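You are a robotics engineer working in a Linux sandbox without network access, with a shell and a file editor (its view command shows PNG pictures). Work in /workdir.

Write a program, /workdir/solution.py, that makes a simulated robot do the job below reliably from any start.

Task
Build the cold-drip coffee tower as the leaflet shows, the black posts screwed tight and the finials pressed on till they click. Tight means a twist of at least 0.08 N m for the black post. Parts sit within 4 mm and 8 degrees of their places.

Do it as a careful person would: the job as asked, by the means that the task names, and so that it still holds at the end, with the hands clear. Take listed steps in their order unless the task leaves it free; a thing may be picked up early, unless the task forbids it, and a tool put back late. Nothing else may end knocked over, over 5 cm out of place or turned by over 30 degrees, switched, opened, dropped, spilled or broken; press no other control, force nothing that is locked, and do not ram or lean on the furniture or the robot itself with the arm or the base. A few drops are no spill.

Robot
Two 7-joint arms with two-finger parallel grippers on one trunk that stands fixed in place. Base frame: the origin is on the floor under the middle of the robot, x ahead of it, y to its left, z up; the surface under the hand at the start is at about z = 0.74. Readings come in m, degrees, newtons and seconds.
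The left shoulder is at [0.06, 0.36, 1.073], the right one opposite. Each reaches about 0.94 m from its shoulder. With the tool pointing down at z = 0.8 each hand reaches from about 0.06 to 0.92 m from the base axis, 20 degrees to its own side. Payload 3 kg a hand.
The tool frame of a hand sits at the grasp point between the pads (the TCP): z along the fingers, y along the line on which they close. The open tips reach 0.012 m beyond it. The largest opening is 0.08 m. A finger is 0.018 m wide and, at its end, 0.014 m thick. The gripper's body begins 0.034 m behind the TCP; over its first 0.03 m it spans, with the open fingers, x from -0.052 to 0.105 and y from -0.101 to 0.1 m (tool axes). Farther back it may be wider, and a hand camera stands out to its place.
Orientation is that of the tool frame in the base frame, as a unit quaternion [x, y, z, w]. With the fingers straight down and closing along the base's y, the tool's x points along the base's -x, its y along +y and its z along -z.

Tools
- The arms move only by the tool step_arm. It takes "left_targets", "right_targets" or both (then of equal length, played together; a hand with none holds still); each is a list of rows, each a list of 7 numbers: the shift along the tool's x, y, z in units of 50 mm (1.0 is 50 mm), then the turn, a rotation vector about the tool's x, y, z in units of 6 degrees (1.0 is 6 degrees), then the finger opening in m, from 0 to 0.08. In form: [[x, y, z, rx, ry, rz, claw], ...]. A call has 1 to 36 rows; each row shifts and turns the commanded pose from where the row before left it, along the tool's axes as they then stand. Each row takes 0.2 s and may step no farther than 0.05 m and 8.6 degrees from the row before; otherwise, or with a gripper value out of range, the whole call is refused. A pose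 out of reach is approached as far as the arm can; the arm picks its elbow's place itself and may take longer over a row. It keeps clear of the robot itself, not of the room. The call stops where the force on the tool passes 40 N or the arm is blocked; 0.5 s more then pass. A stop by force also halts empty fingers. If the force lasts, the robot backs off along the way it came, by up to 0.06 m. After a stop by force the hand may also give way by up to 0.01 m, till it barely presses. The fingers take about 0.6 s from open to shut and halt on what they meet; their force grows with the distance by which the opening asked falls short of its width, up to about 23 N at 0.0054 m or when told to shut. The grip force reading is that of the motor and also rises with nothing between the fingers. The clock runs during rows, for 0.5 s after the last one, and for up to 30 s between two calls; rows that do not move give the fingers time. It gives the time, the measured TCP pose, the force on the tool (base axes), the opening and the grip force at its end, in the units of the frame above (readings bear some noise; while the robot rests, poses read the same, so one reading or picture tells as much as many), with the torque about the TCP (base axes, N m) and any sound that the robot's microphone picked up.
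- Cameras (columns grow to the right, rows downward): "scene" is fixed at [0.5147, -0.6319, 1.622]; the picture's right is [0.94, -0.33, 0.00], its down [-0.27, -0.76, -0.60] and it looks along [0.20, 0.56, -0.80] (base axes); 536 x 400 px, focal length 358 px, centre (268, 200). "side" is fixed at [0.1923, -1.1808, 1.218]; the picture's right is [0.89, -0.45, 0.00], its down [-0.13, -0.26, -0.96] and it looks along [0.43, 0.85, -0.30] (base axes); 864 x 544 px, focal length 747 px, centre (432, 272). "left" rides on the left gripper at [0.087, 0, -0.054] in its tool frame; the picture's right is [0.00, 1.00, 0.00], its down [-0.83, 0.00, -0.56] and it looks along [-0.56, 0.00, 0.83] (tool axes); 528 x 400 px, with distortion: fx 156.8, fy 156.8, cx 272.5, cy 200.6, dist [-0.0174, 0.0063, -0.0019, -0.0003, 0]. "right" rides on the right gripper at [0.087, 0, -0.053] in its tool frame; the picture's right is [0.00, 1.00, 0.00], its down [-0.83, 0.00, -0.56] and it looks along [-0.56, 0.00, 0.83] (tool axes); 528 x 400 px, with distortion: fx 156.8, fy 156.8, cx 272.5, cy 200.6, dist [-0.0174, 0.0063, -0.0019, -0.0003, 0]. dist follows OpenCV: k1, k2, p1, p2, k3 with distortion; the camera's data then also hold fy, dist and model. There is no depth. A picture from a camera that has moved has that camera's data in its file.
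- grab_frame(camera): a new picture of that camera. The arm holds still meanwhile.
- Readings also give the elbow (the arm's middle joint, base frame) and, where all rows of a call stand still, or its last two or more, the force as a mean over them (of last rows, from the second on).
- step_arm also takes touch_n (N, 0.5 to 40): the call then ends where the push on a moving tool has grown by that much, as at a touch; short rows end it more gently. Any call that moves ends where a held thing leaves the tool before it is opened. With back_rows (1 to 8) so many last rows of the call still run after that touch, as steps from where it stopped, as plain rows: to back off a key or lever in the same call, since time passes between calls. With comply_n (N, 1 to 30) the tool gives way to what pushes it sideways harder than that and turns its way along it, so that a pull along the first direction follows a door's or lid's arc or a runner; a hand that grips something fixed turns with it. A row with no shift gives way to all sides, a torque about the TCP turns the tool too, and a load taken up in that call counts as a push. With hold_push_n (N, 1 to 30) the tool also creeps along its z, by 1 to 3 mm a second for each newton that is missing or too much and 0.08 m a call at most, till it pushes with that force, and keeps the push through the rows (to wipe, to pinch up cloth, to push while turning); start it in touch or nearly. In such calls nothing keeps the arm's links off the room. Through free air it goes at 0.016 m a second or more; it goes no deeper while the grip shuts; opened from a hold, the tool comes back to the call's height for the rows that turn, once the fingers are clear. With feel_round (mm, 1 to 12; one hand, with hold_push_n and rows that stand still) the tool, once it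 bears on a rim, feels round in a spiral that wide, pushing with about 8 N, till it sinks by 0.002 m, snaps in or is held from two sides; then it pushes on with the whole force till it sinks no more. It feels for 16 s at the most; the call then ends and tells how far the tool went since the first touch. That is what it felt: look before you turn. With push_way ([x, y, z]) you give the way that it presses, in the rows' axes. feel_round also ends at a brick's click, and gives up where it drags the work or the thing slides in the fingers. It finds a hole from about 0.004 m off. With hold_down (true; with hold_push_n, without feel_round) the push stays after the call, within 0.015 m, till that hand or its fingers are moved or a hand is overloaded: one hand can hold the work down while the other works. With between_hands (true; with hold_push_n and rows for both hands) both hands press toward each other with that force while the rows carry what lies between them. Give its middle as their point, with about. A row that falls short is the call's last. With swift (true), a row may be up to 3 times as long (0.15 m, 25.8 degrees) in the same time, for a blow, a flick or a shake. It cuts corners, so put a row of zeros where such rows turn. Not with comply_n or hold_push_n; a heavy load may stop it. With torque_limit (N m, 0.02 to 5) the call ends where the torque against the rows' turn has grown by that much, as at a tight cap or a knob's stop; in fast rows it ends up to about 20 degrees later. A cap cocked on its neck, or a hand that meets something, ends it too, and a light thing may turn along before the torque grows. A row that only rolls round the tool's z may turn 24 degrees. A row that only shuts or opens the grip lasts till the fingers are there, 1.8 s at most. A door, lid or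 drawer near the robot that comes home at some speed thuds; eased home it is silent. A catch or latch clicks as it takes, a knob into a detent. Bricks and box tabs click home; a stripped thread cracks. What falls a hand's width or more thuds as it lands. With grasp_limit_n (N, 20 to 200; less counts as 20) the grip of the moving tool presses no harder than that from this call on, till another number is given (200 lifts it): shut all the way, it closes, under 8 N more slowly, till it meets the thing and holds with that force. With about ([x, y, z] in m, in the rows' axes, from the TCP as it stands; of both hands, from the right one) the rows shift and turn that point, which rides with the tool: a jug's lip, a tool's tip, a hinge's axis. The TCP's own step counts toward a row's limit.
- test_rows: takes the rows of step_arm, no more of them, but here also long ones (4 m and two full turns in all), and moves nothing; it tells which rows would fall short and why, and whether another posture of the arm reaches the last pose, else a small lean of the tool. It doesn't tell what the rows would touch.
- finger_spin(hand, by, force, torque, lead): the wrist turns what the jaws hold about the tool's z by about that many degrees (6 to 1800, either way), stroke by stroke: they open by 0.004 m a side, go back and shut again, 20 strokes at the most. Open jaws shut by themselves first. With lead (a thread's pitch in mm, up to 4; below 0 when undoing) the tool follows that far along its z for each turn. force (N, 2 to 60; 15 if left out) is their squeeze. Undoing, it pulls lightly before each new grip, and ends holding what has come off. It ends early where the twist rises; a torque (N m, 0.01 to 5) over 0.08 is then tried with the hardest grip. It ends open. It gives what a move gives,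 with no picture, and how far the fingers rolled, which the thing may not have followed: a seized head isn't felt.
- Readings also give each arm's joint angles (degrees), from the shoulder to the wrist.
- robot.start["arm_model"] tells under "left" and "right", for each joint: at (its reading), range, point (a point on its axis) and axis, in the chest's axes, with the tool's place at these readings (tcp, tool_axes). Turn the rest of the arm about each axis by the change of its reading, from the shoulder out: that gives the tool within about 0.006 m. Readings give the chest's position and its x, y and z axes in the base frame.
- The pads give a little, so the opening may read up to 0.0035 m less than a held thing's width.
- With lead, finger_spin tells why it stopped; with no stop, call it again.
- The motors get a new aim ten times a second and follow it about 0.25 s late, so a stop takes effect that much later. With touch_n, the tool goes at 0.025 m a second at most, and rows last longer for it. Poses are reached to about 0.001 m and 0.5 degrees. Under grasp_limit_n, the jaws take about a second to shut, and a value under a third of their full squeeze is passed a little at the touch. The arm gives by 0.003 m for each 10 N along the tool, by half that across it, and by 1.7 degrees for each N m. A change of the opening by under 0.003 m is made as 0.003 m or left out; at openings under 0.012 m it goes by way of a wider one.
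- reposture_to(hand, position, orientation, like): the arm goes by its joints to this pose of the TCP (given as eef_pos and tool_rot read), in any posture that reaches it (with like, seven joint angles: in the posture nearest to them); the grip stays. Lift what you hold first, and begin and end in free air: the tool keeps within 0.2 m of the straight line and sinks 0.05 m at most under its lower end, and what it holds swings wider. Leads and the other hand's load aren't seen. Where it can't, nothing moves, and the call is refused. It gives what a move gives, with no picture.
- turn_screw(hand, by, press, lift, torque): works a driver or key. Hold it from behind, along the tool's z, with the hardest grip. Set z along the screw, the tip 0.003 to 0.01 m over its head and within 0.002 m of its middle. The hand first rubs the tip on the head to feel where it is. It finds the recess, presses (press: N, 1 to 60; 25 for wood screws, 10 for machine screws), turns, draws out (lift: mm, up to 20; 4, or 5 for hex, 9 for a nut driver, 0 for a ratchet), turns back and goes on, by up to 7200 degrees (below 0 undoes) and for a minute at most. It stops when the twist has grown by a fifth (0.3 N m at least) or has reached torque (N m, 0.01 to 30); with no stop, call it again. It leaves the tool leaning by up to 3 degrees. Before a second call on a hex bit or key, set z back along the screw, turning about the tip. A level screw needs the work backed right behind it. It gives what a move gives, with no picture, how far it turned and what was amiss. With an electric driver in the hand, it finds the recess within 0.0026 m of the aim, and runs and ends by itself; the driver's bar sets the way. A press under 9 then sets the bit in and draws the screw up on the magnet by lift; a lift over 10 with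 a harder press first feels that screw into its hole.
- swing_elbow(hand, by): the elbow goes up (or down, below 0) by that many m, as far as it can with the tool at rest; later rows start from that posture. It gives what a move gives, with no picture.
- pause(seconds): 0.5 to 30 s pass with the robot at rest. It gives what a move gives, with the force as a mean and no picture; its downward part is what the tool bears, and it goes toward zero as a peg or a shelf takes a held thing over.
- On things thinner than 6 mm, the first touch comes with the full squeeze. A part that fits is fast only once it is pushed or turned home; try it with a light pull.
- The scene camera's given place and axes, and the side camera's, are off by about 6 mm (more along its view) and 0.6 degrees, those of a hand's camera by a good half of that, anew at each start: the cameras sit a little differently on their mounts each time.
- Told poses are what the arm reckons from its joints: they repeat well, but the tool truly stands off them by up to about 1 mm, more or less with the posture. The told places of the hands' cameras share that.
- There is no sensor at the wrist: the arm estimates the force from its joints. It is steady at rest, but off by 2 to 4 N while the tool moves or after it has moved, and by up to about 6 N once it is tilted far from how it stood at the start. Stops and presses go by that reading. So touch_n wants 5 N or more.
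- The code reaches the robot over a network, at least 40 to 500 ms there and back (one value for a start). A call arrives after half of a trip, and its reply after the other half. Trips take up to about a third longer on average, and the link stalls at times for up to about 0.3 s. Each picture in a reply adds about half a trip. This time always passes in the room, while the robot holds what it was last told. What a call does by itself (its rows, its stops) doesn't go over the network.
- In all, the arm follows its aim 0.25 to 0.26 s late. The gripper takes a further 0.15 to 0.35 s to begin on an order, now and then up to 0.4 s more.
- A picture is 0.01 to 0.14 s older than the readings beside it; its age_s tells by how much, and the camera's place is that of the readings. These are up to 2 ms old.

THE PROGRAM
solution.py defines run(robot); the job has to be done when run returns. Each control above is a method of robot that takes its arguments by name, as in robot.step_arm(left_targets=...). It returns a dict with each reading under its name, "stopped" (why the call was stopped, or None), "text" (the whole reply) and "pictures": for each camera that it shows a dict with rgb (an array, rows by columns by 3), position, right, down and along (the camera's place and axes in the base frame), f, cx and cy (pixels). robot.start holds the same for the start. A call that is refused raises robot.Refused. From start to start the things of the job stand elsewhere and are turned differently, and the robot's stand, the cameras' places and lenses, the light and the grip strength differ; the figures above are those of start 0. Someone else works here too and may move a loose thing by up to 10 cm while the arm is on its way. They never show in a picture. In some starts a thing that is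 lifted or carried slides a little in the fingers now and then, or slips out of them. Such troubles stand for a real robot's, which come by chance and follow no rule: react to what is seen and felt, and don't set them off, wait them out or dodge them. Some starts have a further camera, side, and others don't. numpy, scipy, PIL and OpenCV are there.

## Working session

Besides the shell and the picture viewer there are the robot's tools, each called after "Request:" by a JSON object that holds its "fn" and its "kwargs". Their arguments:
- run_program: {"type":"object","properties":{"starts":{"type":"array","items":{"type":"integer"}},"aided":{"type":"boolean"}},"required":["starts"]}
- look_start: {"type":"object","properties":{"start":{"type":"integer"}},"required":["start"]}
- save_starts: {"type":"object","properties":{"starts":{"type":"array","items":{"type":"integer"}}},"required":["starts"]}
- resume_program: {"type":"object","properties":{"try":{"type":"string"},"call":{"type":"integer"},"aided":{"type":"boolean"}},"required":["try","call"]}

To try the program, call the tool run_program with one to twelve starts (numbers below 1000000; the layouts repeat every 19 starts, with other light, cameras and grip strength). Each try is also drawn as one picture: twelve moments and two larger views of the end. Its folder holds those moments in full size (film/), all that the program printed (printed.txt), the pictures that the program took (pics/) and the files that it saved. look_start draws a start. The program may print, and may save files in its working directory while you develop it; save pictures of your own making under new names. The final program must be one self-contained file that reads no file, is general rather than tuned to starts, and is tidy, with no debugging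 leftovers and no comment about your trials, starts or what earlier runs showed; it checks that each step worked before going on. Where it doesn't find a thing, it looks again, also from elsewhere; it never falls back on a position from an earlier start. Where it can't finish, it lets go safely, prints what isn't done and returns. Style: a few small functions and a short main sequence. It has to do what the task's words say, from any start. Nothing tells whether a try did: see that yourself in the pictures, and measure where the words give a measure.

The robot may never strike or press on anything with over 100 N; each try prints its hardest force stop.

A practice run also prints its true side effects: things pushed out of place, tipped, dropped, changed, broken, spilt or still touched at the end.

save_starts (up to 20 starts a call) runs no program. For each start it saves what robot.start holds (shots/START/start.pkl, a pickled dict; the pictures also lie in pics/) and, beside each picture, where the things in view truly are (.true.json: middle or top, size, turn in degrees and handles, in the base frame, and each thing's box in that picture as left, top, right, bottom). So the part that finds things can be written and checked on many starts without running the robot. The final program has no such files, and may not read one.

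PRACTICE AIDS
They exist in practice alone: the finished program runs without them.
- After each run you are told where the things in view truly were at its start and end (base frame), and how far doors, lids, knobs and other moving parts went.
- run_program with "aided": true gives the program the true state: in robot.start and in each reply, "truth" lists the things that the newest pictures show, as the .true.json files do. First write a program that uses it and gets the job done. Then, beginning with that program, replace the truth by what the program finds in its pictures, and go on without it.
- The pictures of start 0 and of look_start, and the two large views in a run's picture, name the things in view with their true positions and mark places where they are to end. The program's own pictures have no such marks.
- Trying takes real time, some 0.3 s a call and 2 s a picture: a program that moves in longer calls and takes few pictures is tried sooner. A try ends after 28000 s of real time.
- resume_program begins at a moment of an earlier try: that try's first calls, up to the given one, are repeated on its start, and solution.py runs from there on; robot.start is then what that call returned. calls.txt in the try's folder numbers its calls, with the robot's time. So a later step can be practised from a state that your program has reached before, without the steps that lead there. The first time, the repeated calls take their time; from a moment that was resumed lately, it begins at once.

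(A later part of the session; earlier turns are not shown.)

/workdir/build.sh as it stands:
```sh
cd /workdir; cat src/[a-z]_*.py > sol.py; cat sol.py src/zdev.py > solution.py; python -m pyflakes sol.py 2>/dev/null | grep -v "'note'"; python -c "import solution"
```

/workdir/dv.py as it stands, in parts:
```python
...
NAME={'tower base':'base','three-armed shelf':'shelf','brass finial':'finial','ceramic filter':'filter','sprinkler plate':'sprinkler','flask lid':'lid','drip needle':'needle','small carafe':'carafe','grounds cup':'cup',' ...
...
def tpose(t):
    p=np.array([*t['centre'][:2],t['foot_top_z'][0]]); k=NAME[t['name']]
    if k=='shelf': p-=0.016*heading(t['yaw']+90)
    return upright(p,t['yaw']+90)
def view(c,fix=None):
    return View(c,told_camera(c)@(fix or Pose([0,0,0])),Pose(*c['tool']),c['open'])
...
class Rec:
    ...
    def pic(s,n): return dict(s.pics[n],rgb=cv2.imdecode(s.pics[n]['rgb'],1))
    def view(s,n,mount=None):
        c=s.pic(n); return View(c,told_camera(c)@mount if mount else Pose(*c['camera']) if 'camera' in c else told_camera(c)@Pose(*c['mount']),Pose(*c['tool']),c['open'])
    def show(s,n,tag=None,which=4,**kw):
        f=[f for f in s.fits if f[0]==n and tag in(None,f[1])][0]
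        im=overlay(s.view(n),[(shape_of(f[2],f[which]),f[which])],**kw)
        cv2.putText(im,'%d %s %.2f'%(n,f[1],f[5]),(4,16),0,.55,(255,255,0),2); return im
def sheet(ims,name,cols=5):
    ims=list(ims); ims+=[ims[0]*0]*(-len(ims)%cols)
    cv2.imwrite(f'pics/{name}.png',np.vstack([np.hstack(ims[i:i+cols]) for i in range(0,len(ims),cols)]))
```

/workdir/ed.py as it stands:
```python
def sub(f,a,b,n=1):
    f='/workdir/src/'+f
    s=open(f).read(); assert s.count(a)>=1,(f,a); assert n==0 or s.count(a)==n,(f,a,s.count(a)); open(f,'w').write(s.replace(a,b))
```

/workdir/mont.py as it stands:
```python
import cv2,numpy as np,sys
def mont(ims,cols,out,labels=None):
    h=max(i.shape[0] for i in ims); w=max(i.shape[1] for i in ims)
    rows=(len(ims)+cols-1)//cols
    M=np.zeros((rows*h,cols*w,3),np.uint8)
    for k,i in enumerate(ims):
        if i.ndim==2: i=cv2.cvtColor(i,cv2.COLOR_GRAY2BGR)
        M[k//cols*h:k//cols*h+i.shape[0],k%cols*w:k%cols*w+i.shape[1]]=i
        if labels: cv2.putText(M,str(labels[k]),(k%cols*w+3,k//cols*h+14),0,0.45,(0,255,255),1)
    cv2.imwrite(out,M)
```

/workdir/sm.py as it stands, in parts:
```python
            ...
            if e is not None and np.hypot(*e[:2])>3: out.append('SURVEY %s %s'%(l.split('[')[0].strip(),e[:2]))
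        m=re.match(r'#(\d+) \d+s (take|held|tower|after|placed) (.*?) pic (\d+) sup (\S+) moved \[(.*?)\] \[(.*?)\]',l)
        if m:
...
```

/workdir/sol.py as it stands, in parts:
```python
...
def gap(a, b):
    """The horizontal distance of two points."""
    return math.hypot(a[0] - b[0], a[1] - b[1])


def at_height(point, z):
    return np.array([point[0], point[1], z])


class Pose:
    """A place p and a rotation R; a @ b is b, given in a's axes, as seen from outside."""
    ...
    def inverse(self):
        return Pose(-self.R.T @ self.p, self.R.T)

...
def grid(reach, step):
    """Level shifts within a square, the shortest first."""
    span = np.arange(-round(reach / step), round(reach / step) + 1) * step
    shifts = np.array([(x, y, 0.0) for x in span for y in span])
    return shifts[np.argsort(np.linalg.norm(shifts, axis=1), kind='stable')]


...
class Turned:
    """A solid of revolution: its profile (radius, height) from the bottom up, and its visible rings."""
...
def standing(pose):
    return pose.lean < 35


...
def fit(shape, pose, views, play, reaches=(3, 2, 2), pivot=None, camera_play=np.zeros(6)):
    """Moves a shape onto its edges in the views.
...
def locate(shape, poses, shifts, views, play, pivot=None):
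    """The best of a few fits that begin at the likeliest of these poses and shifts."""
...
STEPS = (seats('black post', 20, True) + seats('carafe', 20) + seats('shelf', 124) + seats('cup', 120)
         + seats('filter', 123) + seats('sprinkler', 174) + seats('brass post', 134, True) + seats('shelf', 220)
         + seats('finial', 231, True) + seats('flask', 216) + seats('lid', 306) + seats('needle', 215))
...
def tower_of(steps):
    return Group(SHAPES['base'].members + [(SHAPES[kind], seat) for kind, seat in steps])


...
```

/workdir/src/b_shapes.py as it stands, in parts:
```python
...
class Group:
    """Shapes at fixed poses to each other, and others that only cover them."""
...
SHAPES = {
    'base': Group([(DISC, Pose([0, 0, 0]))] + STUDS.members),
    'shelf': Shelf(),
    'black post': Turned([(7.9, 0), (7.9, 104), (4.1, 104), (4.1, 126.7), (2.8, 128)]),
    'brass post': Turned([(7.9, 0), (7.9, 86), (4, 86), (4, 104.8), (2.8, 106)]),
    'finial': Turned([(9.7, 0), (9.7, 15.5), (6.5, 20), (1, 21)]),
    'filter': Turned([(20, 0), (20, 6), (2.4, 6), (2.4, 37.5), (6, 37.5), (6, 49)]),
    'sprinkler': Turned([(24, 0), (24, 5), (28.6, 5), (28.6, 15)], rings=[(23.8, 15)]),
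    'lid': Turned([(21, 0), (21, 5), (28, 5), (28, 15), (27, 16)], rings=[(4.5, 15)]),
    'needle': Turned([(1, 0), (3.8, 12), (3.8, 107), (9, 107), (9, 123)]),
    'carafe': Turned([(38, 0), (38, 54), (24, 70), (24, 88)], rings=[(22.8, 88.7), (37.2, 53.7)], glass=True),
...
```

```bash
cd /workdir; sort -k2 -n mon.txt | tail -2; sed -i 's/(take|held|tower|after|placed)/(take|held|tower|check|found)/' sm.py; python sm.py 014 | cut -c1-1500
```

```text
23:51:23 2365 1619 21 2696 274
23:52:33 2365 1618 21 2697 275
014_start57 19 | SURVEY needle [4.5 -1.6] | check filter p43 s0.61 mv[-3.1 -2.4 3. ] e[-2.9 -0.8 3. ] | check filter p45 s0.49 mv[0.5 -0.5 6.6] e[0.8 -0.7 6.6] | !! Trying again: the filter is not in its place. | found filter p50 s0.32 mv[-26.8 10.1 -21. ][129.4 -33. -91.8] eNone | !! Stopped: there is no safe way to fetch the filter. Not done: filter, sprinkler, brass post | !! peak MB 292
014_start58 19 | check filter p45 s0.46 mv[0.1 -0.2 -0. ] e[0.4 -0.1 -0. ] | take finial p63 s0.08 mv[-10.4 -16.  0. ] eNone | !! Trying again: the finial is not where it was. | tower base p70 s0.49 mv[-0. -0.3 0. ] e[0.3 -0.1 0. ] | !! Stopped: there is no way to move the finial. Not done: finial, flask, lid, needle | !! peak MB 290
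014_start60 19 | take shelf p32 s0.15 mv[13.5 1.3 0. ] eNone | !! Trying again: the shelf is not where it was. | check filter p46 s0.43 mv[1.2 -0.8 -0.1] e[0.3 -0.3 -0.1] | take sprinkler p47 s0.49 mv[-0.1 -1.  0. ] e[0.6 0. 0. ] | tower base p48 s0.54 mv[0.2 0.2 0. ] e[0.2 0.7 -0. ] | down brass post 11.8 | held finial p67 s0.42 mv[0.1 -0.  0.3] eNone | !! Trying again: the finial has slipped in the fingers. | held finial p80 s0.53 mv[0.1 -0.1 -0.1] eNone | tower base p84 s0.53 mv[0.2 -0.7 0. ] e[0.4 -0.1 -0. ] | take needle p88 s0.39 mv[-0.7 0.1 0. ] e[-0.8 -0.2 0. ] | !! Trying again: the needle is not where it was. | take needle p94 s0.40 mv[1.6 -0.4 0. ] e[1.7 0.6 0. ] | !! Trying again: the needle is not where it was. | take needle p100 s0.46 mv[0.2 0. 0. ] e[0.4 0.3 0. ] | held needle p101 s0.71 mv[0.6 -0.2 -5.4] e[-0.5 0.1 -1.6] | check needle p102 s0.48 mv[0.7 -0.1 5.7] e[-0.3 0.3 5.7] | !! peak MB 291
014_start62 19 | SURVEY brass post [2.4 2.8] | SURVEY cup [2.3 2.6] | check black post p25 s0.72 mv[1.9 1.2 3. ] e[2.6 0.5 3. ] | take filter p41 s0.51 mv[-0.4 -0.5 0. ] e[0.9 0.2 0. ] | check filter p43 s0.52 mv[-0.6 0.5 -0.1] e[-0.3 -0.5 -0.1] | tower base p60 s0.50 mv[-1.1 0.4 0. ] e[-0.5 1. -0. ] | held needle p75 s0.49 mv[-0.5 0.5 -0.3] e[-1.6 0.4 0.1] | check needle p76 s0.63 mv[-2.6 -1.2 3.3] e[-1.5 -0.9 3.3] | !! peak MB 291
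014_start63 19 | take sprinkler p20 s0.53 mv[-1.1 -0.6 0. ] e[-0.6 -1.1 0. ] | !! Trying again: the black post has slipped in the fingers. | check filter p53 s0.49 mv[-2.2 -1.1 3. ] e[-2.6 -2.1 3. ] | tower base p70 s0.48 mv[-0.5 -0.9 0. ] e[-0.8 -0.3 -0. ] | take needle p84 s0.49 mv[-0.4 0.  0. ] e[-1.2 -0.2 0. ] | !! peak MB 290
014_start64 19 | take filter p41 s0.52 mv[-1.  0.7 0. ] e[-0.2 -0.5 0. ] | check filter p43 s0.51 mv[-3.8 -2.4 3.1] e[-3.3 -1.2 3.1] | check filter p45 s0.40 mv[-2.7 0.9 2.9] e[-2.7 1.5 2.9] | !! Trying again: the filter is not in its place. | found filter p50 s0.30 mv[21.5  0.3 -21.2][20.6 -104.7 -16.2] eNone | found filter p52 s0.34 mv[-13.8  4.2 14. ][49.5 3.3 13.6] eNone | !! Stopped: there is no safe way to fetch the filter. Not done: filter, sprinkler, brass post | !! peak MB 288
014_start67 19 | check black post p27 s0.77 mv[2.2 1.9 2.8] e[2.3 1.4 2.8] | check filter p47 s0.54 mv[-0.2 -0.3 -0.1] e[0.9 -0.1 -0.1] | down needle 2.1 | !! peak MB 289
014_start68 19 | tower base p49 s0.54 mv[-0. -0.3 0. ] e[0.8 -0.4 -0. ] | check filter p49 s0.47 mv[6.3 2.2 3.1] e[7.2 0.8 3.1] | check filter p51 s0.52 mv[0.2 0.7 0.4] e[0.7 0.1 0.4] | held finial p68 s0.51 mv[0. 0. -0.] eNone | tower base p68 s0.53 mv[1. 0.8 0. ] e[2.  0.1 -0. ] | held finial p74 s0.50 mv[0. -0. -0.1] eNone | take needle p82 s0.54 mv[0.5 -1.6 0. ] e[-0.2 -0.8 0. ] | !! peak MB 293
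014_start73 19 | !! Trying again: the black post has slipped in the fingers. | down cup 12.3 | held filter p46 s0.47 mv[0.5 0.4 0.1] e[-0.1 0.4 0.4] | take filter p47 s0.49 mv[-1.6 -0.8 0. ] e[-0.3 0.1 0. ] | held filter p48 s0.53 mv[-0.1 -0.1 -2.6] e[-1. -0.8 1.6] | check filter p49 s0.46 mv[0.7 -1.1 0.2] e[-0.4 -1.  0.2] | tower base p51 s0.53 mv[0.4 -0.1 0. ] e[1.3 -0. -0. ] | !! Trying again: the brass post has slipped in the fingers. | take brass post p65 s0.49 mv[0.2 2.6 0. ] e[0.4 2.1 2. ] | held brass post p66 s0.52 mv[0.4 0.2 -1.5] e[-1.6 -2.5 0.4] | tower base p76 s0.52 mv[0.4 -0.4 0. ] e[0.3 -0.4 -0. ] | tower base p77 s0.54 mv[0.4 0.3 0. ] e[0.7 -0.1 -0. ] | held finial p79 s0.52 mv[0. -0. -0.3] eNone | !! Stopped: the finial does not click. Not done: flask, lid, needle | !! peak MB 290
014_start75 19 | !! Trying again: the shelf has slipped in the fingers. | found shelf p46 s0.61 mv[-0.1 0.6 1.5][0.1 -3.4 -0. ] e[4.6 -16.1  3.4] | check filter p55 s0.51 mv[-0.7 0.4 -0.1] e[-0.3 -1. -0.1] | take shelf p68 s0.13 mv[-6.2 -11.4  0. ] e[-7.9 6. 12. ] | !! Trying again: the shelf is not where it was. | take needle p92 s0.48 mv[-0.5 -1.3 0. ] e[-0.1 -0.6 0. ] | !! peak MB 289
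```

```bash
cd /workdir && cat > t30.py <<'E'
from dv import *
import sys
# show fits: args run:pic[:tag[:which]] ...
ims=[]; C={}
for a in sys.argv[1:]:
    r,n,*t=a.split(':'); R=C.setdefault(r,Rec(r.replace('_','_start'))); im=R.show(int(n),t[0] if t else None,int(t[1]) if len(t)>1 else 4,size=320); cv2.putText(im,r,(4,310),0,.5,(255,255,0),1); ims.append(im)
sheet(ims,'a',min(5,len(ims)))
E
python t30.py 014_57:43:check:3 014_57:43:check 014_57:45:check:3 014_64:43:check:3 014_64:45:check:3 014_60:88 014_60:101:held 014_60:102:check 014_62:76:check 014_62:25:check
```

```text
(no output)
```

View /workdir/pics/a.png

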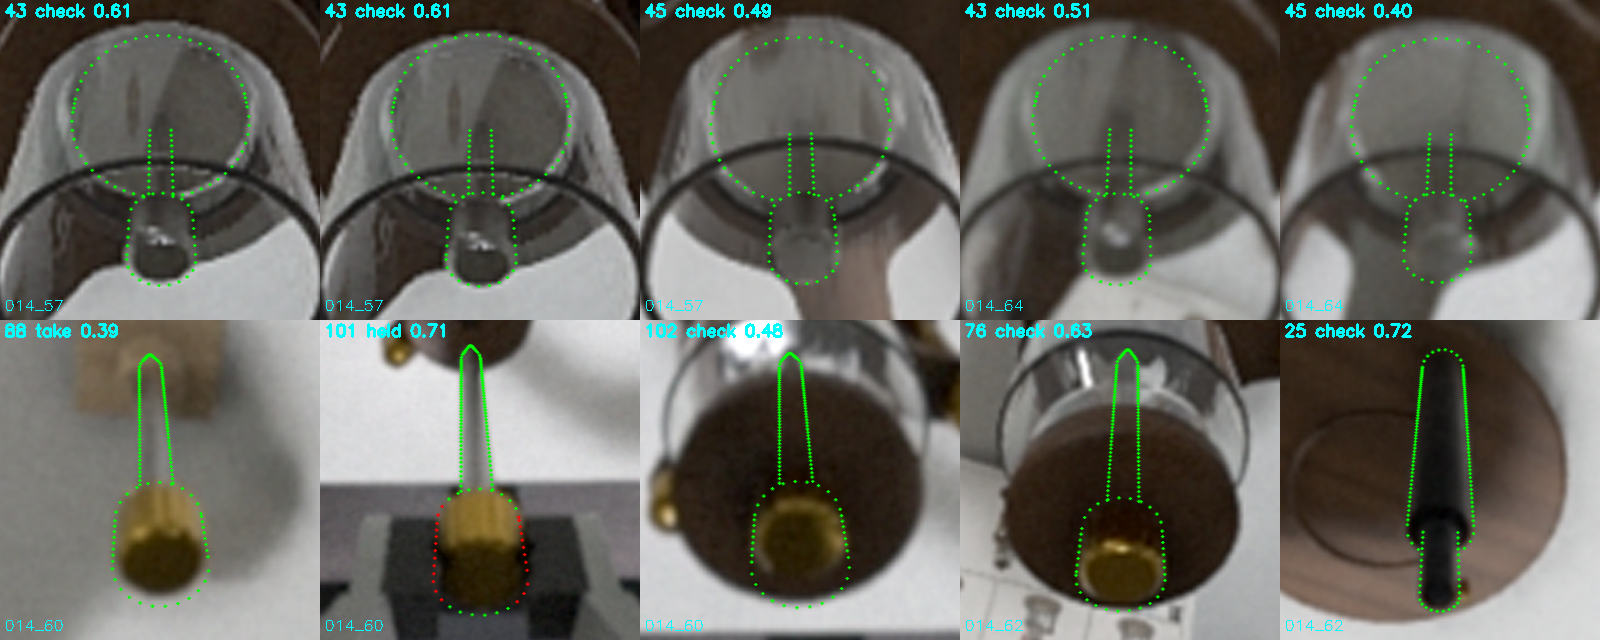

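```bash
cd /workdir && cat > t31.py <<'E'
from dv import *
import sys,glob
kind=sys.argv[1]; data=[]
for d in sorted(glob.glob('runs/014_*')):
    R=Rec(d[5:])
    for f in R.fits:
        if f[2]==kind and f[1] in('take','held') and f[5]>.3 and standing(f[4]):
            c=[tpose(t) for t in R.pics[f[0]]['truth'] if NAME[t['name']]==kind and np.linalg.norm(tpose(t).p-f[4].p)<.01]
            if c: data.append((f[1],R.view(f[0]),Pose(at_height(f[4].p,c[0].p[2])),c[0]))
for prof in eval(sys.argv[2]):
    out={}
    for tag,v,p,t in data:
        r=fit(Turned(prof),p,[v],[.003,.003,0,0,0,0]); out.setdefault(tag,[]).append([r.support,*(v.tool.R.T@(r.pose.p-t.p))[:2]*1e3])
    print(prof,*['%s %d %s min %.2f sd %.2f'%(k,len(x),np.mean(x,0),np.min(x,0)[0],np.std(x,0)[1]) for k,x in out.items()],flush=True)
E
OMP_NUM_THREADS=1 python t31.py needle "[[(1,0),(rs,12),(rs,107),(r,107),(r,123-c),(r-c,123)] for rs,r,c in [(3.8,9,.1),(3.8,9,2),(3.8,8.5,.1),(3.8,8.5,1),(3.8,8.5,2),(3.8,8.7,1.5),(3.4,8.7,1.5),(3.8,8.2,1.5),(3.8,8.7,2.5)]]"; OMP_NUM_THREADS=1 python t31.py filter "[[(R,0),(R,h),(2.4,h),(2.4,z),(r,z),(r,49-c),(r-c,49)] for R,h,z,r,c in [(20,6,37.5,6,.1),(20,6,37.5,6,1.5),(20,5,37.5,6,1.5),(20.5,5,37.5,6,1.5),(20,5,37.5,5.7,1),(19.6,5,37.5,5.7,1.5),(20,4,37.5,5.7,1.5),(20,5,39,5.7,1.5)]]"
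```

```text
[(1, 0), (3.8, 12), (3.8, 107), (9, 107), (9, 122.9), (8.9, 123)] take 8 [ 0.48  0.32 -0.07] min 0.39 sd 0.97 held 6 [ 0.62  0.61 -0.08] min 0.50 sd 0.44
[(1, 0), (3.8, 12), (3.8, 107), (9, 107), (9, 121), (7, 123)] take 8 [ 0.59  0.55 -0.08] min 0.46 sd 0.54 held 6 [ 0.65 -0.03 -0.1 ] min 0.56 sd 0.64
[(1, 0), (3.8, 12), (3.8, 107), (8.5, 107), (8.5, 122.9), (8.4, 123)] take 8 [ 0.55  0.99 -0.1 ] min 0.40 sd 1.33 held 6 [ 0.65  0.83 -0.08] min 0.55 sd 0.64
[(1, 0), (3.8, 12), (3.8, 107), (8.5, 107), (8.5, 122), (7.5, 123)] take 8 [ 0.58  0.63 -0.09] min 0.40 sd 1.17 held 6 [ 0.64  0.36 -0.08] min 0.54 sd 0.62
[(1, 0), (3.8, 12), (3.8, 107), (8.5, 107), (8.5, 121), (6.5, 123)] take 8 [ 0.54  0.95 -0.13] min 0.46 sd 0.47 held 6 [ 0.58  0.11 -0.08] min 0.48 sd 0.67
[(1, 0), (3.8, 12), (3.8, 107), (8.7, 107), (8.7, 121.5), (7.199999999999999, 123)] take 8 [ 0.6   0.86 -0.08] min 0.47 sd 0.53 held 6 [ 0.64  0.13 -0.09] min 0.55 sd 0.67
[(1, 0), (3.4, 12), (3.4, 107), (8.7, 107), (8.7, 121.5), (7.199999999999999, 123)] take 8 [0.58 0.87 0.06] min 0.49 sd 0.54 held 6 [0.59 0.21 0.  ] min 0.56 sd 0.93
[(1, 0), (3.8, 12), (3.8, 107), (8.2, 107), (8.2, 121.5), (6.699999999999999, 123)] take 8 [ 0.5   1.14 -0.17] min 0.42 sd 0.61 held 6 [ 0.57  0.19 -0.07] min 0.47 sd 0.60
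[(1, 0), (3.8, 12), (3.8, 107), (8.7, 107), (8.7, 120.5), (6.199999999999999, 123)] take 8 [ 0.55  0.7  -0.09] min 0.47 sd 0.40 held 6 [ 0.57  0.09 -0.08] min 0.46 sd 0.56
[(20, 0), (20, 6), (2.4, 6), (2.4, 37.5), (6, 37.5), (6, 48.9), (5.9, 49)] take 12 [0.58 0.34 0.07] min 0.50 sd 0.62 held 12 [ 0.66 -0.5   0.21] min 0.53 sd 0.66
[(20, 0), (20, 6), (2.4, 6), (2.4, 37.5), (6, 37.5), (6, 47.5), (4.5, 49)] take 12 [ 0.59 -0.1   0.05] min 0.54 sd 0.70 held 12 [ 0.69 -0.91  0.23] min 0.54 sd 0.67
[(20, 0), (20, 5), (2.4, 5), (2.4, 37.5), (6, 37.5), (6, 47.5), (4.5, 49)] take 12 [ 0.61 -0.62  0.07] min 0.55 sd 0.73 held 12 [ 0.71 -1.19  0.25] min 0.51 sd 0.76
[(20.5, 0), (20.5, 5), (2.4, 5), (2.4, 37.5), (6, 37.5), (6, 47.5), (4.5, 49)] take 12 [ 0.54 -0.05  0.09] min 0.50 sd 0.63 held 12 [ 0.67 -1.3   0.19] min 0.49 sd 0.67
[(20, 0), (20, 5), (2.4, 5), (2.4, 37.5), (5.7, 37.5), (5.7, 48), (4.7, 49)] take 12 [ 0.59 -0.59  0.06] min 0.53 sd 0.71 held 12 [ 0.69 -1.17  0.25] min 0.46 sd 0.76
[(19.6, 0), (19.6, 5), (2.4, 5), (2.4, 37.5), (5.7, 37.5), (5.7, 47.5), (4.2, 49)] take 12 [ 0.63 -0.95  0.  ] min 0.58 sd 0.76 held 12 [ 0.6  -0.97  0.31] min 0.47 sd 0.76
[(20, 0), (20, 4), (2.4, 4), (2.4, 37.5), (5.7, 37.5), (5.7, 47.5), (4.2, 49)] take 12 [ 0.64 -1.25  0.04] min 0.57 sd 0.77 held 12 [ 0.61 -1.32  0.28] min 0.45 sd 0.72
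[(20, 0), (20, 5), (2.4, 5), (2.4, 39), (5.7, 39), (5.7, 47.5), (4.2, 49)] take 12 [ 0.61 -0.86  0.04] min 0.54 sd 0.78 held 12 [ 0.68 -1.25  0.23] min 0.44 sd 0.74
```

```bash
cd /workdir && awk '/plan finial/{f=1} f' runs/014_start73/log.txt | cut -c1-170 | sed "s/{'stopped in row.*//" | tail -32; echo; awk '/plan finial/{f=1} f' runs/014_start58/log.txt | grep -v '^   #' | cut -c1-170 | tail -7; grep finial runs/014_start58/log.txt | head -3; grep -h "survey" runs/014_start58/log.txt | cut -c1-100
```

```text
#323 884s down finial f [ 0.9 -1.   2.4] open 18.2 height 0.8
#327 888s tower base pic 77 sup 0.54 moved [0.4 0.3 0. ] [0.  0.  0.2] err [ 0.7 -0.1 -0. ] tilt 0 yaw 0.7
#327 888s check finial pic 77 sup 0.81 moved [ 0.  -0.1 -0.1] [0. 0. 0.] err [ 0.4  0.2 -1.1] tilt 0
   #330 895s step_arm T {'heard': 'snap', 'stopped in row 21 (right hand)': "the force on the tool changed by as much as was asked; the commanded pose now lies on the row
#330 895s pressed snap f [ 1.9 -1.2  2.9] open 0.0 height -1.1
===== #331 896s plan finial cost 0.02 right take [ 559.1 -281.6  756. ] yaw -30 pitch 0 put [655.4  23.8 987. ] yaw 36 pitch 0
#334 901s take finial pic 78 sup 0.76 moved [-0.5 -0.3  0. ] [0. 0. 0.] 
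#340 913s held finial pic 79 sup 0.52 moved [ 0.  -0.  -0.3] [-0. -0.  0.] 
#340 913s tower base pic 79 sup 0.65 moved [-0.6  0.4  0. ] [ 0.   0.  -0.3] err [ 0.1  0.3 -0. ] tilt 0 yaw 0.4
   #342 917s step_arm T 
#342 917s down finial f [ 1.1 -1.7  1.6] open 18.2 height 0.3
#346 920s tower base pic 80 sup 0.64 moved [ 0.2 -0.   0. ] [ 0.   0.  -0.1] err [ 0.2  0.3 -0. ] tilt 0 yaw 0.3
#346 920s check finial pic 80 sup 0.73 moved [ 0.1  0.6 -0.1] [0. 0. 0.] 
   #349 928s step_arm T {'heard': 'snap', 'stopped in row 21 (right hand)': "the force on the tool changed by as much as was asked; the commanded pose now lies on the row
#349 928s pressed snap f [0.5 0.1 2. ] open 0.0 height -0.9
===== #350 929s plan finial cost 2.63 right take [ 513.  -229.8  756. ] yaw -60 pitch 21 put [665.5 -85.8 987. ] yaw 15 pitch 21
#352 933s take finial pic 81 sup 0.83 moved [-0.7  0.5  0. ] [0. 0. 0.] 
#358 944s held finial pic 82 sup 0.77 moved [0.2 0.  0.6] [-0.1 -0.   0. ] 
#358 944s tower base pic 82 sup 0.63 moved [-0.7 -0.4  0. ] [0.  0.  0.1] err [-0.4 -0.1 -0. ] tilt 0 yaw 0.4
   #360 948s step_arm T 
#360 948s down finial f [ 0.1 -0.4  1.2] open 18.2 height 1.5
#364 951s tower base pic 83 sup 0.67 moved [0.  0.2 0. ] [0.  0.  0.3] err [-0.4  0.1 -0. ] tilt 0 yaw 0.7
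#364 951s check finial pic 83 sup 0.93 moved [ 0.6 -0.1  0. ] [0. 0. 0.] 
   #367 958s step_arm T 
#367 958s pressed  f [ 0.8 -0.2  4.7] open 0.0 height 1.3
   #370 964s step_arm T 
#370 964s pressed  f [ 1.1 -0.3  4.1] open 0.0 height 1.2
   #373 972s step_arm T 
#373 972s pressed  f [ 2.9 -0.6  4.5] open 0.0 height 1.4
Stopped: the finial does not click. Not done: flask, lid, needle
wall 1578 sim 978 calls 377
peak MB 290

#316 841s tower base pic 74 sup 0.68 moved [0.2 0.3 0. ] [ 0.   0.  -0.1] err [0.9 0.9 0. ] tilt 0 yaw 0.0
#316 841s check finial pic 74 sup 0.70 moved [ 0.5  0.3 -0.1] [ 0.  0. -0.] err [ 0.6  1.8 -1.1] tilt 0
#319 848s pressed snap f [-1.5  1.   0.9] open 0.0 height -1.2
===== #320 849s aside finial cost 35.26 right take [ 859.  -389.5  756.3] yaw -100 pitch 28 put [ 699.  -449.5  756.3] yaw -30 pitch 28
Stopped: there is no way to move the finial. Not done: finial, flask, lid, needle
wall 1333 sim 857 calls 324
peak MB 290
      finial [ 734.1 -277.6  740. ] 0 err [1.1 0.4 0. ] tilt 0
      finial [ 662.4 -574.1  740. ] 0 
      finial [ 859.  -389.5  740. ] 0 
#44 72s survey  [ 486. -714.  514.] [(array([-5.3,  0.9, -1.7]), array([-0.1, -0.2,  0.1]), array([0
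```

```bash
cd /workdir && grep -E "^=====|Trying|found|guess" runs/014_start58/log.txt | cut -c1-150 | tail -14; sed -n '/survey/,/=====/p' runs/014_start58/log.txt | cut -c1-60 | head -21; cat t15.py
```

```text
===== #171 596s plan filter cost 0.00 right take [ 555.2 -284.6  791. ] yaw 10 pitch 0 put [661.4 -61.1 914. ] yaw 24 pitch 0
===== #185 620s plan sprinkler cost 2.68 right take [ 892.8 -484.5  759. ] yaw 170 pitch 21 put [661.4 -61.  933. ] yaw 24 pitch 21
===== #199 643s plan brass post cost 0.16 left take [766.3 255.5 832. ] yaw -10 pitch 0 put [719.3 -34.7 954. ] yaw -36 pitch 0
===== #214 670s plan brass post cost 0.15 left take [825.4 246.4 832. ] yaw -10 pitch 0 put [609.9 -22.3 954. ] yaw -37 pitch 0
===== #229 695s plan brass post cost 1.93 left take [884.4 237.3 832. ] yaw -160 pitch 14 put [ 654.2 -124.8  954. ] yaw -136 pitch 14
===== #244 722s aside shelf cost 1.64 left take [830.2 106.5 755.3] yaw -154 pitch 14 put [586.  190.5 755.3] yaw -34 pitch 14
===== #256 741s plan shelf cost 0.11 left take [586.5 189.9 753.5] yaw -34 pitch 0 put [631.4 -73.8 973.5] yaw -66 pitch 0
===== #270 762s plan finial cost 0.00 right take [ 662.4 -574.1  756. ] yaw -20 pitch 0 put [719.9 -35.1 987. ] yaw 24 pitch 0
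Trying again: the finial is not where it was.
#279 780s guess finial pic 66 sup 0.97 moved [0. 0. 0.] [0. 0. 0.] 
#283 788s found finial pic 68 sup 0.91 moved [0.2 0.7 0.5] [ 1.2 -0.4  0. ] 
===== #283 788s plan finial cost 0.00 right take [ 615.2 -513.   756. ] yaw -20 pitch 0 put [719.9 -35.1 987. ] yaw 24 pitch 0
===== #302 819s plan finial cost 0.80 right take [ 734.1 -277.6  756. ] yaw 10 pitch 0 put [610.3 -23.2 987. ] yaw 34 pitch 0
===== #320 849s aside finial cost 35.26 right take [ 859.  -389.5  756.3] yaw -100 pitch 28 put [ 699.  -449.5  756.3] yaw -30 pitch 28
#44 72s survey  [ 486. -714.  514.] [(array([-5.3,  0.9, -1.
      base [ 759.1 -125.   740. ] -1 err [0.1 0.  0. ] tilt 
      shelf [660.2 109.3 740. ] 44 err [0.9 0.7 0. ] tilt 0 
      shelf [844.3  77.3 740. ] 56 err [ 0.3 -0.6  0. ] tilt
      brass post [884.4 237.3 752. ] 0 err [0.4 0.3 0. ] til
      brass post [766.3 255.5 752. ] 0 err [ 0.3 -0.5  0. ] 
      brass post [825.4 246.4 752. ] 0 err [ 0.4 -0.6  0. ] 
      black post [833.2 297.5 752. ] 0 err [ 0.2 -0.5  0. ] 
      black post [892.3 288.4 752. ] 0 
      black post [774.  306.9 752. ] 0 err [ 1.  -0.1  0. ] 
      needle [ 695.8 -341.6  752. ] 0 err [0.8 0.4 0. ] tilt
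      lid [ 564.1 -389.9  740. ] 0 err [ 0.1 -0.9  0. ] tilt
      finial [ 734.1 -277.6  740. ] 0 err [1.1 0.4 0. ] tilt
      finial [ 662.4 -574.1  740. ] 0 
      finial [ 859.  -389.5  740. ] 0 
      flask [ 843.8 -310.8  740. ] 0 err [0.8 1.2 0. ] tilt 
      carafe [580.5 -77.6 740. ] 0 err [ 1.5 -0.6  0. ] tilt
      cup [ 675.7 -457.8  740. ] 0 err [1.7 0.2 0. ] tilt 0
      sprinkler [ 892.8 -484.5  740. ] 0 err [0.8 2.5 0. ] t
      filter [ 555.2 -284.6  740. ] 0 err [2.2 0.4 0. ] tilt
===== #44 72s aside carafe cost 0.00 right take [580.5 -77.6
import fake,sys
from fake import *
import fake as K
def state(i):
    rng=np.random.default_rng(i); K.LOG=[]
    parts,front=layout(i%19,rng) if i<1000 else random_layout(rng)
    F=K.F=Fake(pickle.load(open(f'shots/{i%19}/start.pkl','rb'))); B=K.B=F.b=Bench(F); F.cur=None; F.bad={}; F.flying=False; F.cpu=0
    B.base=[p for p in parts if p.kind=='base'][0]; B.parts=[p for p in parts if p is not B.base]; B.edges=(front,min(p.pose.p[1] for p in parts)-.1,.6)
    B.holders=holder_columns(B.things()); B.walls=front+.45,max(p.pose.p[1] for p in parts)+.11
    fall=rng.choice([n for n,(k,_) in enumerate(STEPS) if k in LYING])
    try:
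        sol.persist(B,sol.bring_base_near); sol.schedule_moves(B)
        for n in range(len(STEPS)):
            if n==fall: topple(B,rng,STEPS[n][0])
            sol.persist(B,sol.install,n)
            if n>fall+2: break
    except Stuck as e: print(e)
    return B
def draw(B,spots=()):
    im=np.full((500,900,3),255,np.uint8); f=lambda x,y:(int(450-y*700),int(720-x*700))
    for x,y,r,t in sorted(B.room().columns.tolist(),key=lambda c:c[3]):
        g=int(np.clip(230-(t-.74)*900,0,230)); cv2.circle(im,f(x,y),int(r*700),(g,g,g),-1)
    for p in B.parts:
        cv2.putText(im,p.kind[:5],f(*p.pose.p[:2]),0,.45,(0,0,255))
    for h in B.hands:
        for r in(.35,.77,.82): cv2.circle(im,f(*h.shoulder[:2]),int(r*700),(255,150,0))
    cv2.line(im,f(B.edges[0],-1),f(B.edges[0],1),(0,160,0)); cv2.line(im,f(B.walls[0],-1),f(B.walls[0],1),(0,160,0)); cv2.line(im,f(0,B.walls[1]),f(1,B.walls[1]),(0,160,0))
    for c,s in spots: cv2.drawMarker(im,f(*s[:2]),(200,0,200),0,8)
    return im
if __name__=='__main__':
    ims=[]
    for i in map(int,sys.argv[1:]):
        B=state(i); p=[p for p in B.parts if not standing(p.pose)]
        sp=[(c,q.p) for c,q in sol.lying_places(B,p[0])] if p else ()
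        print(i,[(q.kind,q.pose.p*1e3,round(q.pose.yaw)) for q in p],len(sp)); ims.append(cv2.resize(draw(B,sp),None,fx=.62,fy=.62,interpolation=cv2.INTER_AREA))
    cv2.imwrite('pics/fall.png',np.vstack([np.hstack(ims[i:i+3]) for i in range(0,len(ims),3)]))
```

```bash
cd /workdir && python - <<'E'
from ed import sub
sub('b_shapes.py',"(6, 37.5), (6, 49)]","(6, 37.5), (6, 47.5), (4.5, 49)]")
sub('b_shapes.py',"(9, 107), (9, 123)]","(9, 107), (9, 121), (7, 123)]")
E
sh build.sh; cat > t32.py <<'E'
from dv import *
import glob
out={}
for d in sorted(glob.glob('runs/014_*')):
    R=Rec(d[5:]); number=-1; last=None
    for i,f in enumerate(R.fits):
        if f[1]=='check':
            base=R.fits[i-1][4]; rel=base.inverse()@f[3]
            n=min(range(18),key=lambda n:np.linalg.norm(STEPS[n][1].p-rel.p)+(STEPS[n][0]!=f[2])); kind,seat=STEPS[n]
            shape=Group([(SHAPES[kind],seat)],tower_of(STEPS[:n]).members); v=[R.view(f[0])]
            still=fit(shape,base,v,[.002,.002,.001,0,0,0])
            # same test on the earlier picture in which the part is not there yet
            prev=[g for g in R.fits[:i] if g[1]=='check' and g[2]!=kind or g[1]=='check' and gap(g[3].p,f[3].p)>.02]
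            none=fit(shape,R.fits[R.fits.index(prev[-1])-1][4],[R.view(prev[-1][0])],[.002,.002,.001,0,0,0]).support if prev else np.nan
            out.setdefault(kind,[]).append((still.support,np.linalg.norm(still.pose.p-base.p)*1e3,f[5]-still.support,none))
for k,x in out.items():
    x=np.array(x); print('%-11s'%k,len(x),'sup',np.percentile(x[:,0],[0,10,50]),'move',np.percentile(x[:,1],[50,90,100]),'gain',np.percentile(x[:,2],[90,100]),'absent',np.nanpercentile(x[:,3],[50,90,100]))
E
OMP_NUM_THREADS=1 python t32.py
```

```text
black post  31 sup [0.65 0.71 0.86] move [0.27 0.51 0.8 ] gain [0.   0.04] absent [0.1  0.22 0.32]
carafe      10 sup [0.6  0.61 0.63] move [1.12 1.54 1.71] gain [0. 0.] absent [0.09 0.11 0.11]
shelf       18 sup [0.65 0.67 0.72] move [0.34 0.53 0.59] gain [0. 0.] absent [0.17 0.2  0.24]
cup         10 sup [0.88 0.93 0.96] move [1.37 1.59 1.64] gain [0. 0.] absent [0.16 0.28 0.37]
filter      13 sup [0.29 0.39 0.47] move [0.63 1.26 1.51] gain [0.08 0.11] absent [0.44 0.53 0.54]
sprinkler   8 sup [0.63 0.65 0.78] move [1.19 2.03 2.42] gain [0.01 0.02] absent [0.33 0.36 0.38]
brass post  24 sup [0.74 0.79 0.83] move [0.31 0.71 1.16] gain [0. 0.] absent [0.2  0.27 0.38]
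finial      23 sup [0.64 0.7  0.75] move [0.7  1.15 1.4 ] gain [0.   0.01] absent [0.18 0.32 0.35]
flask       6 sup [0.75 0.75 0.8 ] move [1.34 1.48 1.48] gain [0. 0.] absent [0.13 0.27 0.31]
lid         6 sup [0.82 0.82 0.88] move [1.02 1.49 1.51] gain [0. 0.] absent [0.2  0.28 0.3 ]
needle      8 sup [0.54 0.56 0.6 ] move [0.84 1.44 1.51] gain [0.06 0.09] absent [0.28 0.36 0.36]
```

```bash
cd /workdir && cat > t33.py <<'E'
from dv import *
import glob
for prof in ([(2.4,6),(2.4,37.5),(6,37.5),(6,47.5),(4.5,49)],[(6,37.5),(6,47.5),(4.5,49)],[(5.6,37.5),(5.6,47.5),(4,49)]):
  x=[]
  for d in sorted(glob.glob('runs/014_*')):
    R=Rec(d[5:])
    for i,f in enumerate(R.fits):
        if f[1]=='check' and f[2] in('filter','cup'):
            base=R.fits[i-1][4]; kind,seat=STEPS[6]
            shape=Group([(Turned(prof),seat)]); v=[R.view(f[0])]
            r=locate(shape,[base],grid(.003,.001),v,[.002,.002,.0003,0,0,0]); x.append((f[2]=='filter',r.support,np.linalg.norm(r.pose.p-base.p)*1e3))
  x=np.array(x); print(np.sort(x[x[:,0]>0,1]),np.sort(x[x[:,0]==0,1]),x[x[:,0]>0,2].max())
E
OMP_NUM_THREADS=1 python t33.py
```

```text
[0.32 0.36 0.37 0.39 0.41 0.42 0.42 0.44 0.45 0.53 0.54 0.55 0.57] [0.35 0.38 0.39 0.39 0.41 0.43 0.43 0.44 0.48 0.51] 5.642454456570136
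[0.37 0.51 0.53 0.54 0.54 0.56 0.6  0.62 0.62 0.64 0.65 0.71 0.73] [0.25 0.34 0.36 0.42 0.43 0.43 0.44 0.45 0.45 0.55] 2.5041585771366193
[0.35 0.51 0.51 0.52 0.53 0.58 0.58 0.59 0.63 0.63 0.66 0.67 0.69] [0.23 0.36 0.37 0.38 0.4  0.41 0.42 0.43 0.48 0.58] 2.944745860886152
```

```bash
cd /workdir && for s in 60 63 73 75; do echo "== $s"; grep -B4 -A9 "has slipped" runs/014_start$s/log.txt | sed "s/{'stopped in row.*//; s/; the commanded pose.*//" | grep -v "step_arm T $" | cut -c1-170; done
```

```text
== 60
#280 844s pressed snap f [ 0.4 -0.7  0.3] open 0.0 height -0.6
===== #281 845s plan finial cost 0.31 right take [ 717.6 -292.3  756. ] yaw -80 pitch 0 put [704.9  -8.1 987. ] yaw 30 pitch 0
#283 851s take finial pic 69 sup 0.80 moved [-0.2 -0.1  0. ] [0. 0. 0.] 
   #287 858s step_arm stopped in row 4 (right hand): the held thing left the tool
Trying again: the finial has slipped in the fingers.
#296 872s guess finial pic 72 sup 0.77 moved [0. 0. 0.] [0. 0. 0.] lean 89
#300 881s found finial pic 74 sup 0.77 moved [-0.2 -0.1  0.5] [0.2 1.  0. ] lean 90
===== #300 881s plan finial cost inf None
===== #300 881s aside finial cost 1.42 right take [ 702.7 -278.1  753.5] yaw -12 pitch 0 put [ 793.2 -218.7  753.5] yaw 90 pitch 0
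#302 885s take finial pic 75 sup 0.69 moved [ 1.4 -0.2  0. ] [ 0.3 -0.   0. ] lean 90
#308 898s held finial pic 76 sup 0.98 moved [-0.5 -0.3 -0.9] [-0.  -0.1 -0. ] lean 90
#310 903s down finial f [ 0.1 -0.8 -1.5] open 18.5 height -0.8
===== #312 905s plan finial cost inf None
== 63
#101 376s tower base pic 30 sup 0.89 moved [-2.7  1.1  0. ] [ 0.   0.  -0.1] err [-0.1 -0.6  0. ] tilt 0 yaw 0.5
#101 376s check black post pic 30 sup 0.92 moved [ 0.2  0.1 -0.3] [ 0.  0. -0.] err [-0.  -0.1 -0.3] tilt 0
===== #101 376s plan black post cost 0.35 left take [737.1 311.7 852. ] yaw 70 pitch 0 put [680.4 -87.6 860. ] yaw -90 pitch 0
#103 383s take black post pic 31 sup 0.81 moved [-0.2  1.   0. ] [0. 0. 0.] 
Trying again: the black post has slipped in the fingers.
#117 403s guess black post pic 34 sup 0.82 moved [0. 0. 0.] [0. 0. 0.] 
#121 415s found black post pic 36 sup 0.84 moved [-0.2  0.4  0.1] [ 0.1  0.1 -0. ] 
===== #121 415s plan black post cost 0.36 left take [737.5 312.4 852. ] yaw 70 pitch 0 put [680.4 -87.6 860. ] yaw -90 pitch 0
#123 420s take black post pic 37 sup 0.80 moved [-0.4 -0.3  0. ] [ 0.  0. -0.] 
#129 433s held black post pic 38 sup 0.95 moved [-0.3 -0.8  0.4] [ 0.2 -0.6  0. ] 
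#129 433s tower base pic 38 sup 0.91 moved [ 0.1 -0.4  0. ] [ 0.  0. -0.] err [ 0.1 -0.9  0. ] tilt 0 yaw 0.5
#131 437s down black post f [ 1.4 -2.5  0.1] open 15.4 height 4.7
== 73
      sprinkler [ 511.5 -444.2  740. ] 0 err [ 1.5 -0.2  0. ] tilt 0
      filter [ 852.3 -149.6  740. ] 0 err [-0.7  0.4  0. ] tilt 0
===== #43 74s plan black post cost 0.38 left take [825.6 330.7 852. ] yaw -60 pitch 0 put [756.  -24.4 860. ] yaw -26 pitch 0
#45 87s take black post pic 20 sup 0.89 moved [ 0.2 -0.1  0. ] [0. 0. 0.] 
Trying again: the black post has slipped in the fingers.
#59 109s guess black post pic 23 sup 0.88 moved [0. 0. 0.] [0. 0. 0.] 
#63 121s found black post pic 25 sup 0.76 moved [-0.1  0.2 -0.2] [ 0.1  0.1 -0. ] 
===== #63 121s plan black post cost 0.39 left take [824.9 331.7 852. ] yaw 30 pitch 0 put [756.  -24.4 860. ] yaw -26 pitch 0
#65 130s take black post pic 26 sup 0.76 moved [ 0.6 -0.2  0. ] [ 0.  0. -0.] 
#71 143s held black post pic 27 sup 0.93 moved [0.6 0.5 0.7] [ 0.3 -0.   0. ] 
#71 143s tower base pic 27 sup 0.85 moved [0.1 0.3 0. ] [ 0.   0.  -0.4] err [ 0.3 -0.  -0. ] tilt 0 yaw -0.0
#73 146s down black post f [-0.6 -1.5 -0.4] open 15.1 height 4.8
--
#223 701s check brass post pic 55 sup 0.85 moved [-0.2  0.2  0.2] [0. 0. 0.] err [ 0.1 -0.9  0.2] tilt 0
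===== #223 701s plan brass post cost 0.11 left take [752.8 299.  832. ] yaw -20 pitch 0 put [656.   24.1 954. ] yaw -25 pitch 0
#225 704s take brass post pic 56 sup 0.81 moved [0.2 0.1 0. ] [0. 0. 0.] err [-0.  -0.8  0. ] tilt 0
   #230 714s step_arm stopped in row 6 (left hand): the held thing left the tool
Trying again: the brass post has slipped in the fingers.
#239 726s guess brass post pic 59 sup 0.73 moved [0. 0. 0.] [0. 0. 0.] miderr [ 0.1 -0.   1.5] lean 91 true 90
#243 736s found brass post pic 61 sup 0.66 moved [ 0.2 -0.5 -1.7] [ 0.2 -0.9 -0. ] miderr [ 0.1 -0.6  0.6] lean 90 true 90
===== #243 736s plan brass post cost 0.00 left take [810. 281. 832.] yaw -10 pitch 0 put [656.   24.1 954. ] yaw -25 pitch 0
#245 740s take brass post pic 62 sup 0.88 moved [0.5 0.5 0. ] [0. 0. 0.] err [ 0.5 -0.5  0. ] tilt 0
#251 752s held brass post pic 63 sup 0.87 moved [0.6 0.6 0.1] [ 0.3 -0.2  0. ] err [ 0.8 -0.1 -0.1] tilt 1
#251 752s tower base pic 63 sup 0.74 moved [-0.6 -0.   0. ] [0.  0.  0.2] err [-0.  -0.4 -0. ] tilt 0 yaw 0.0
#253 756s down brass post f [-1.9 -0.1  1.5] open 15.1 height 0.5
#257 760s tower base pic 64 sup 0.80 moved [ 0.1 -0.1  0. ] [ 0.   0.  -0.1] err [ 0.1 -0.5 -0. ] tilt 0 yaw -0.1
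== 75
#160 618s check carafe pic 40 sup 0.67 moved [-0.  0. -1.] [0. 0. 0.] err [ 0.4 -0.2 -1. ] tilt 0
===== #160 618s plan shelf cost 0.41 left take [578.6 323.5 753.5] yaw -42 pitch 0 put [708.3  39.6 877.5] yaw -27 pitch 0
#163 627s take shelf pic 41 sup 0.83 moved [-0.2  0.1  0. ] [ 0.   0.  -0.1] err [-1.1 -0.4  0. ] tilt 0 yaw 0.2
   #168 635s step_arm stopped in row 6 (left hand): the held thing left the tool
Trying again: the shelf has slipped in the fingers.
#177 650s guess shelf pic 44 sup 0.84 moved [0. 0. 0.] [0. 0. 0.] miderr [  4.6 -16.5   1.9] lean 5 true 6
#181 659s found shelf pic 46 sup 0.61 moved [-0.1  0.6  1.5] [ 0.1 -3.4 -0. ] miderr [  4.6 -16.1   3.4] lean 2 true 6
===== #181 659s plan shelf cost 0.11 left take [570.  165.3 753.5] yaw -85 pitch 0 put [661.1   9.2 877.5] yaw -87 pitch 0
#183 663s take shelf pic 47 sup 0.73 moved [-0.9 -1.   0. ] [ 0.   0.  -0.1] err [-0.4 -0.4  0. ] tilt 0 yaw -0.1
#189 674s held shelf pic 48 sup 0.75 moved [-0.8 -0.5  0. ] [-0.1 -0.1 -0.5] err [-0.9 -0.6  0.7] tilt 0 yaw -0.2
#189 674s tower base pic 48 sup 0.82 moved [-1.1 -1.   0. ] [ 0.   0.  -0.2] err [-0.7 -1.2 -0. ] tilt 0 yaw -0.4
#191 679s down shelf f [-0.8  0.9 -0.8] open 15.6 height 0.2
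#195 683s tower base pic 49 sup 0.78 moved [0.2 0.4 0. ] [ 0.   0.  -0.3] err [-0.5 -0.7 -0. ] tilt 0 yaw -0.7
```

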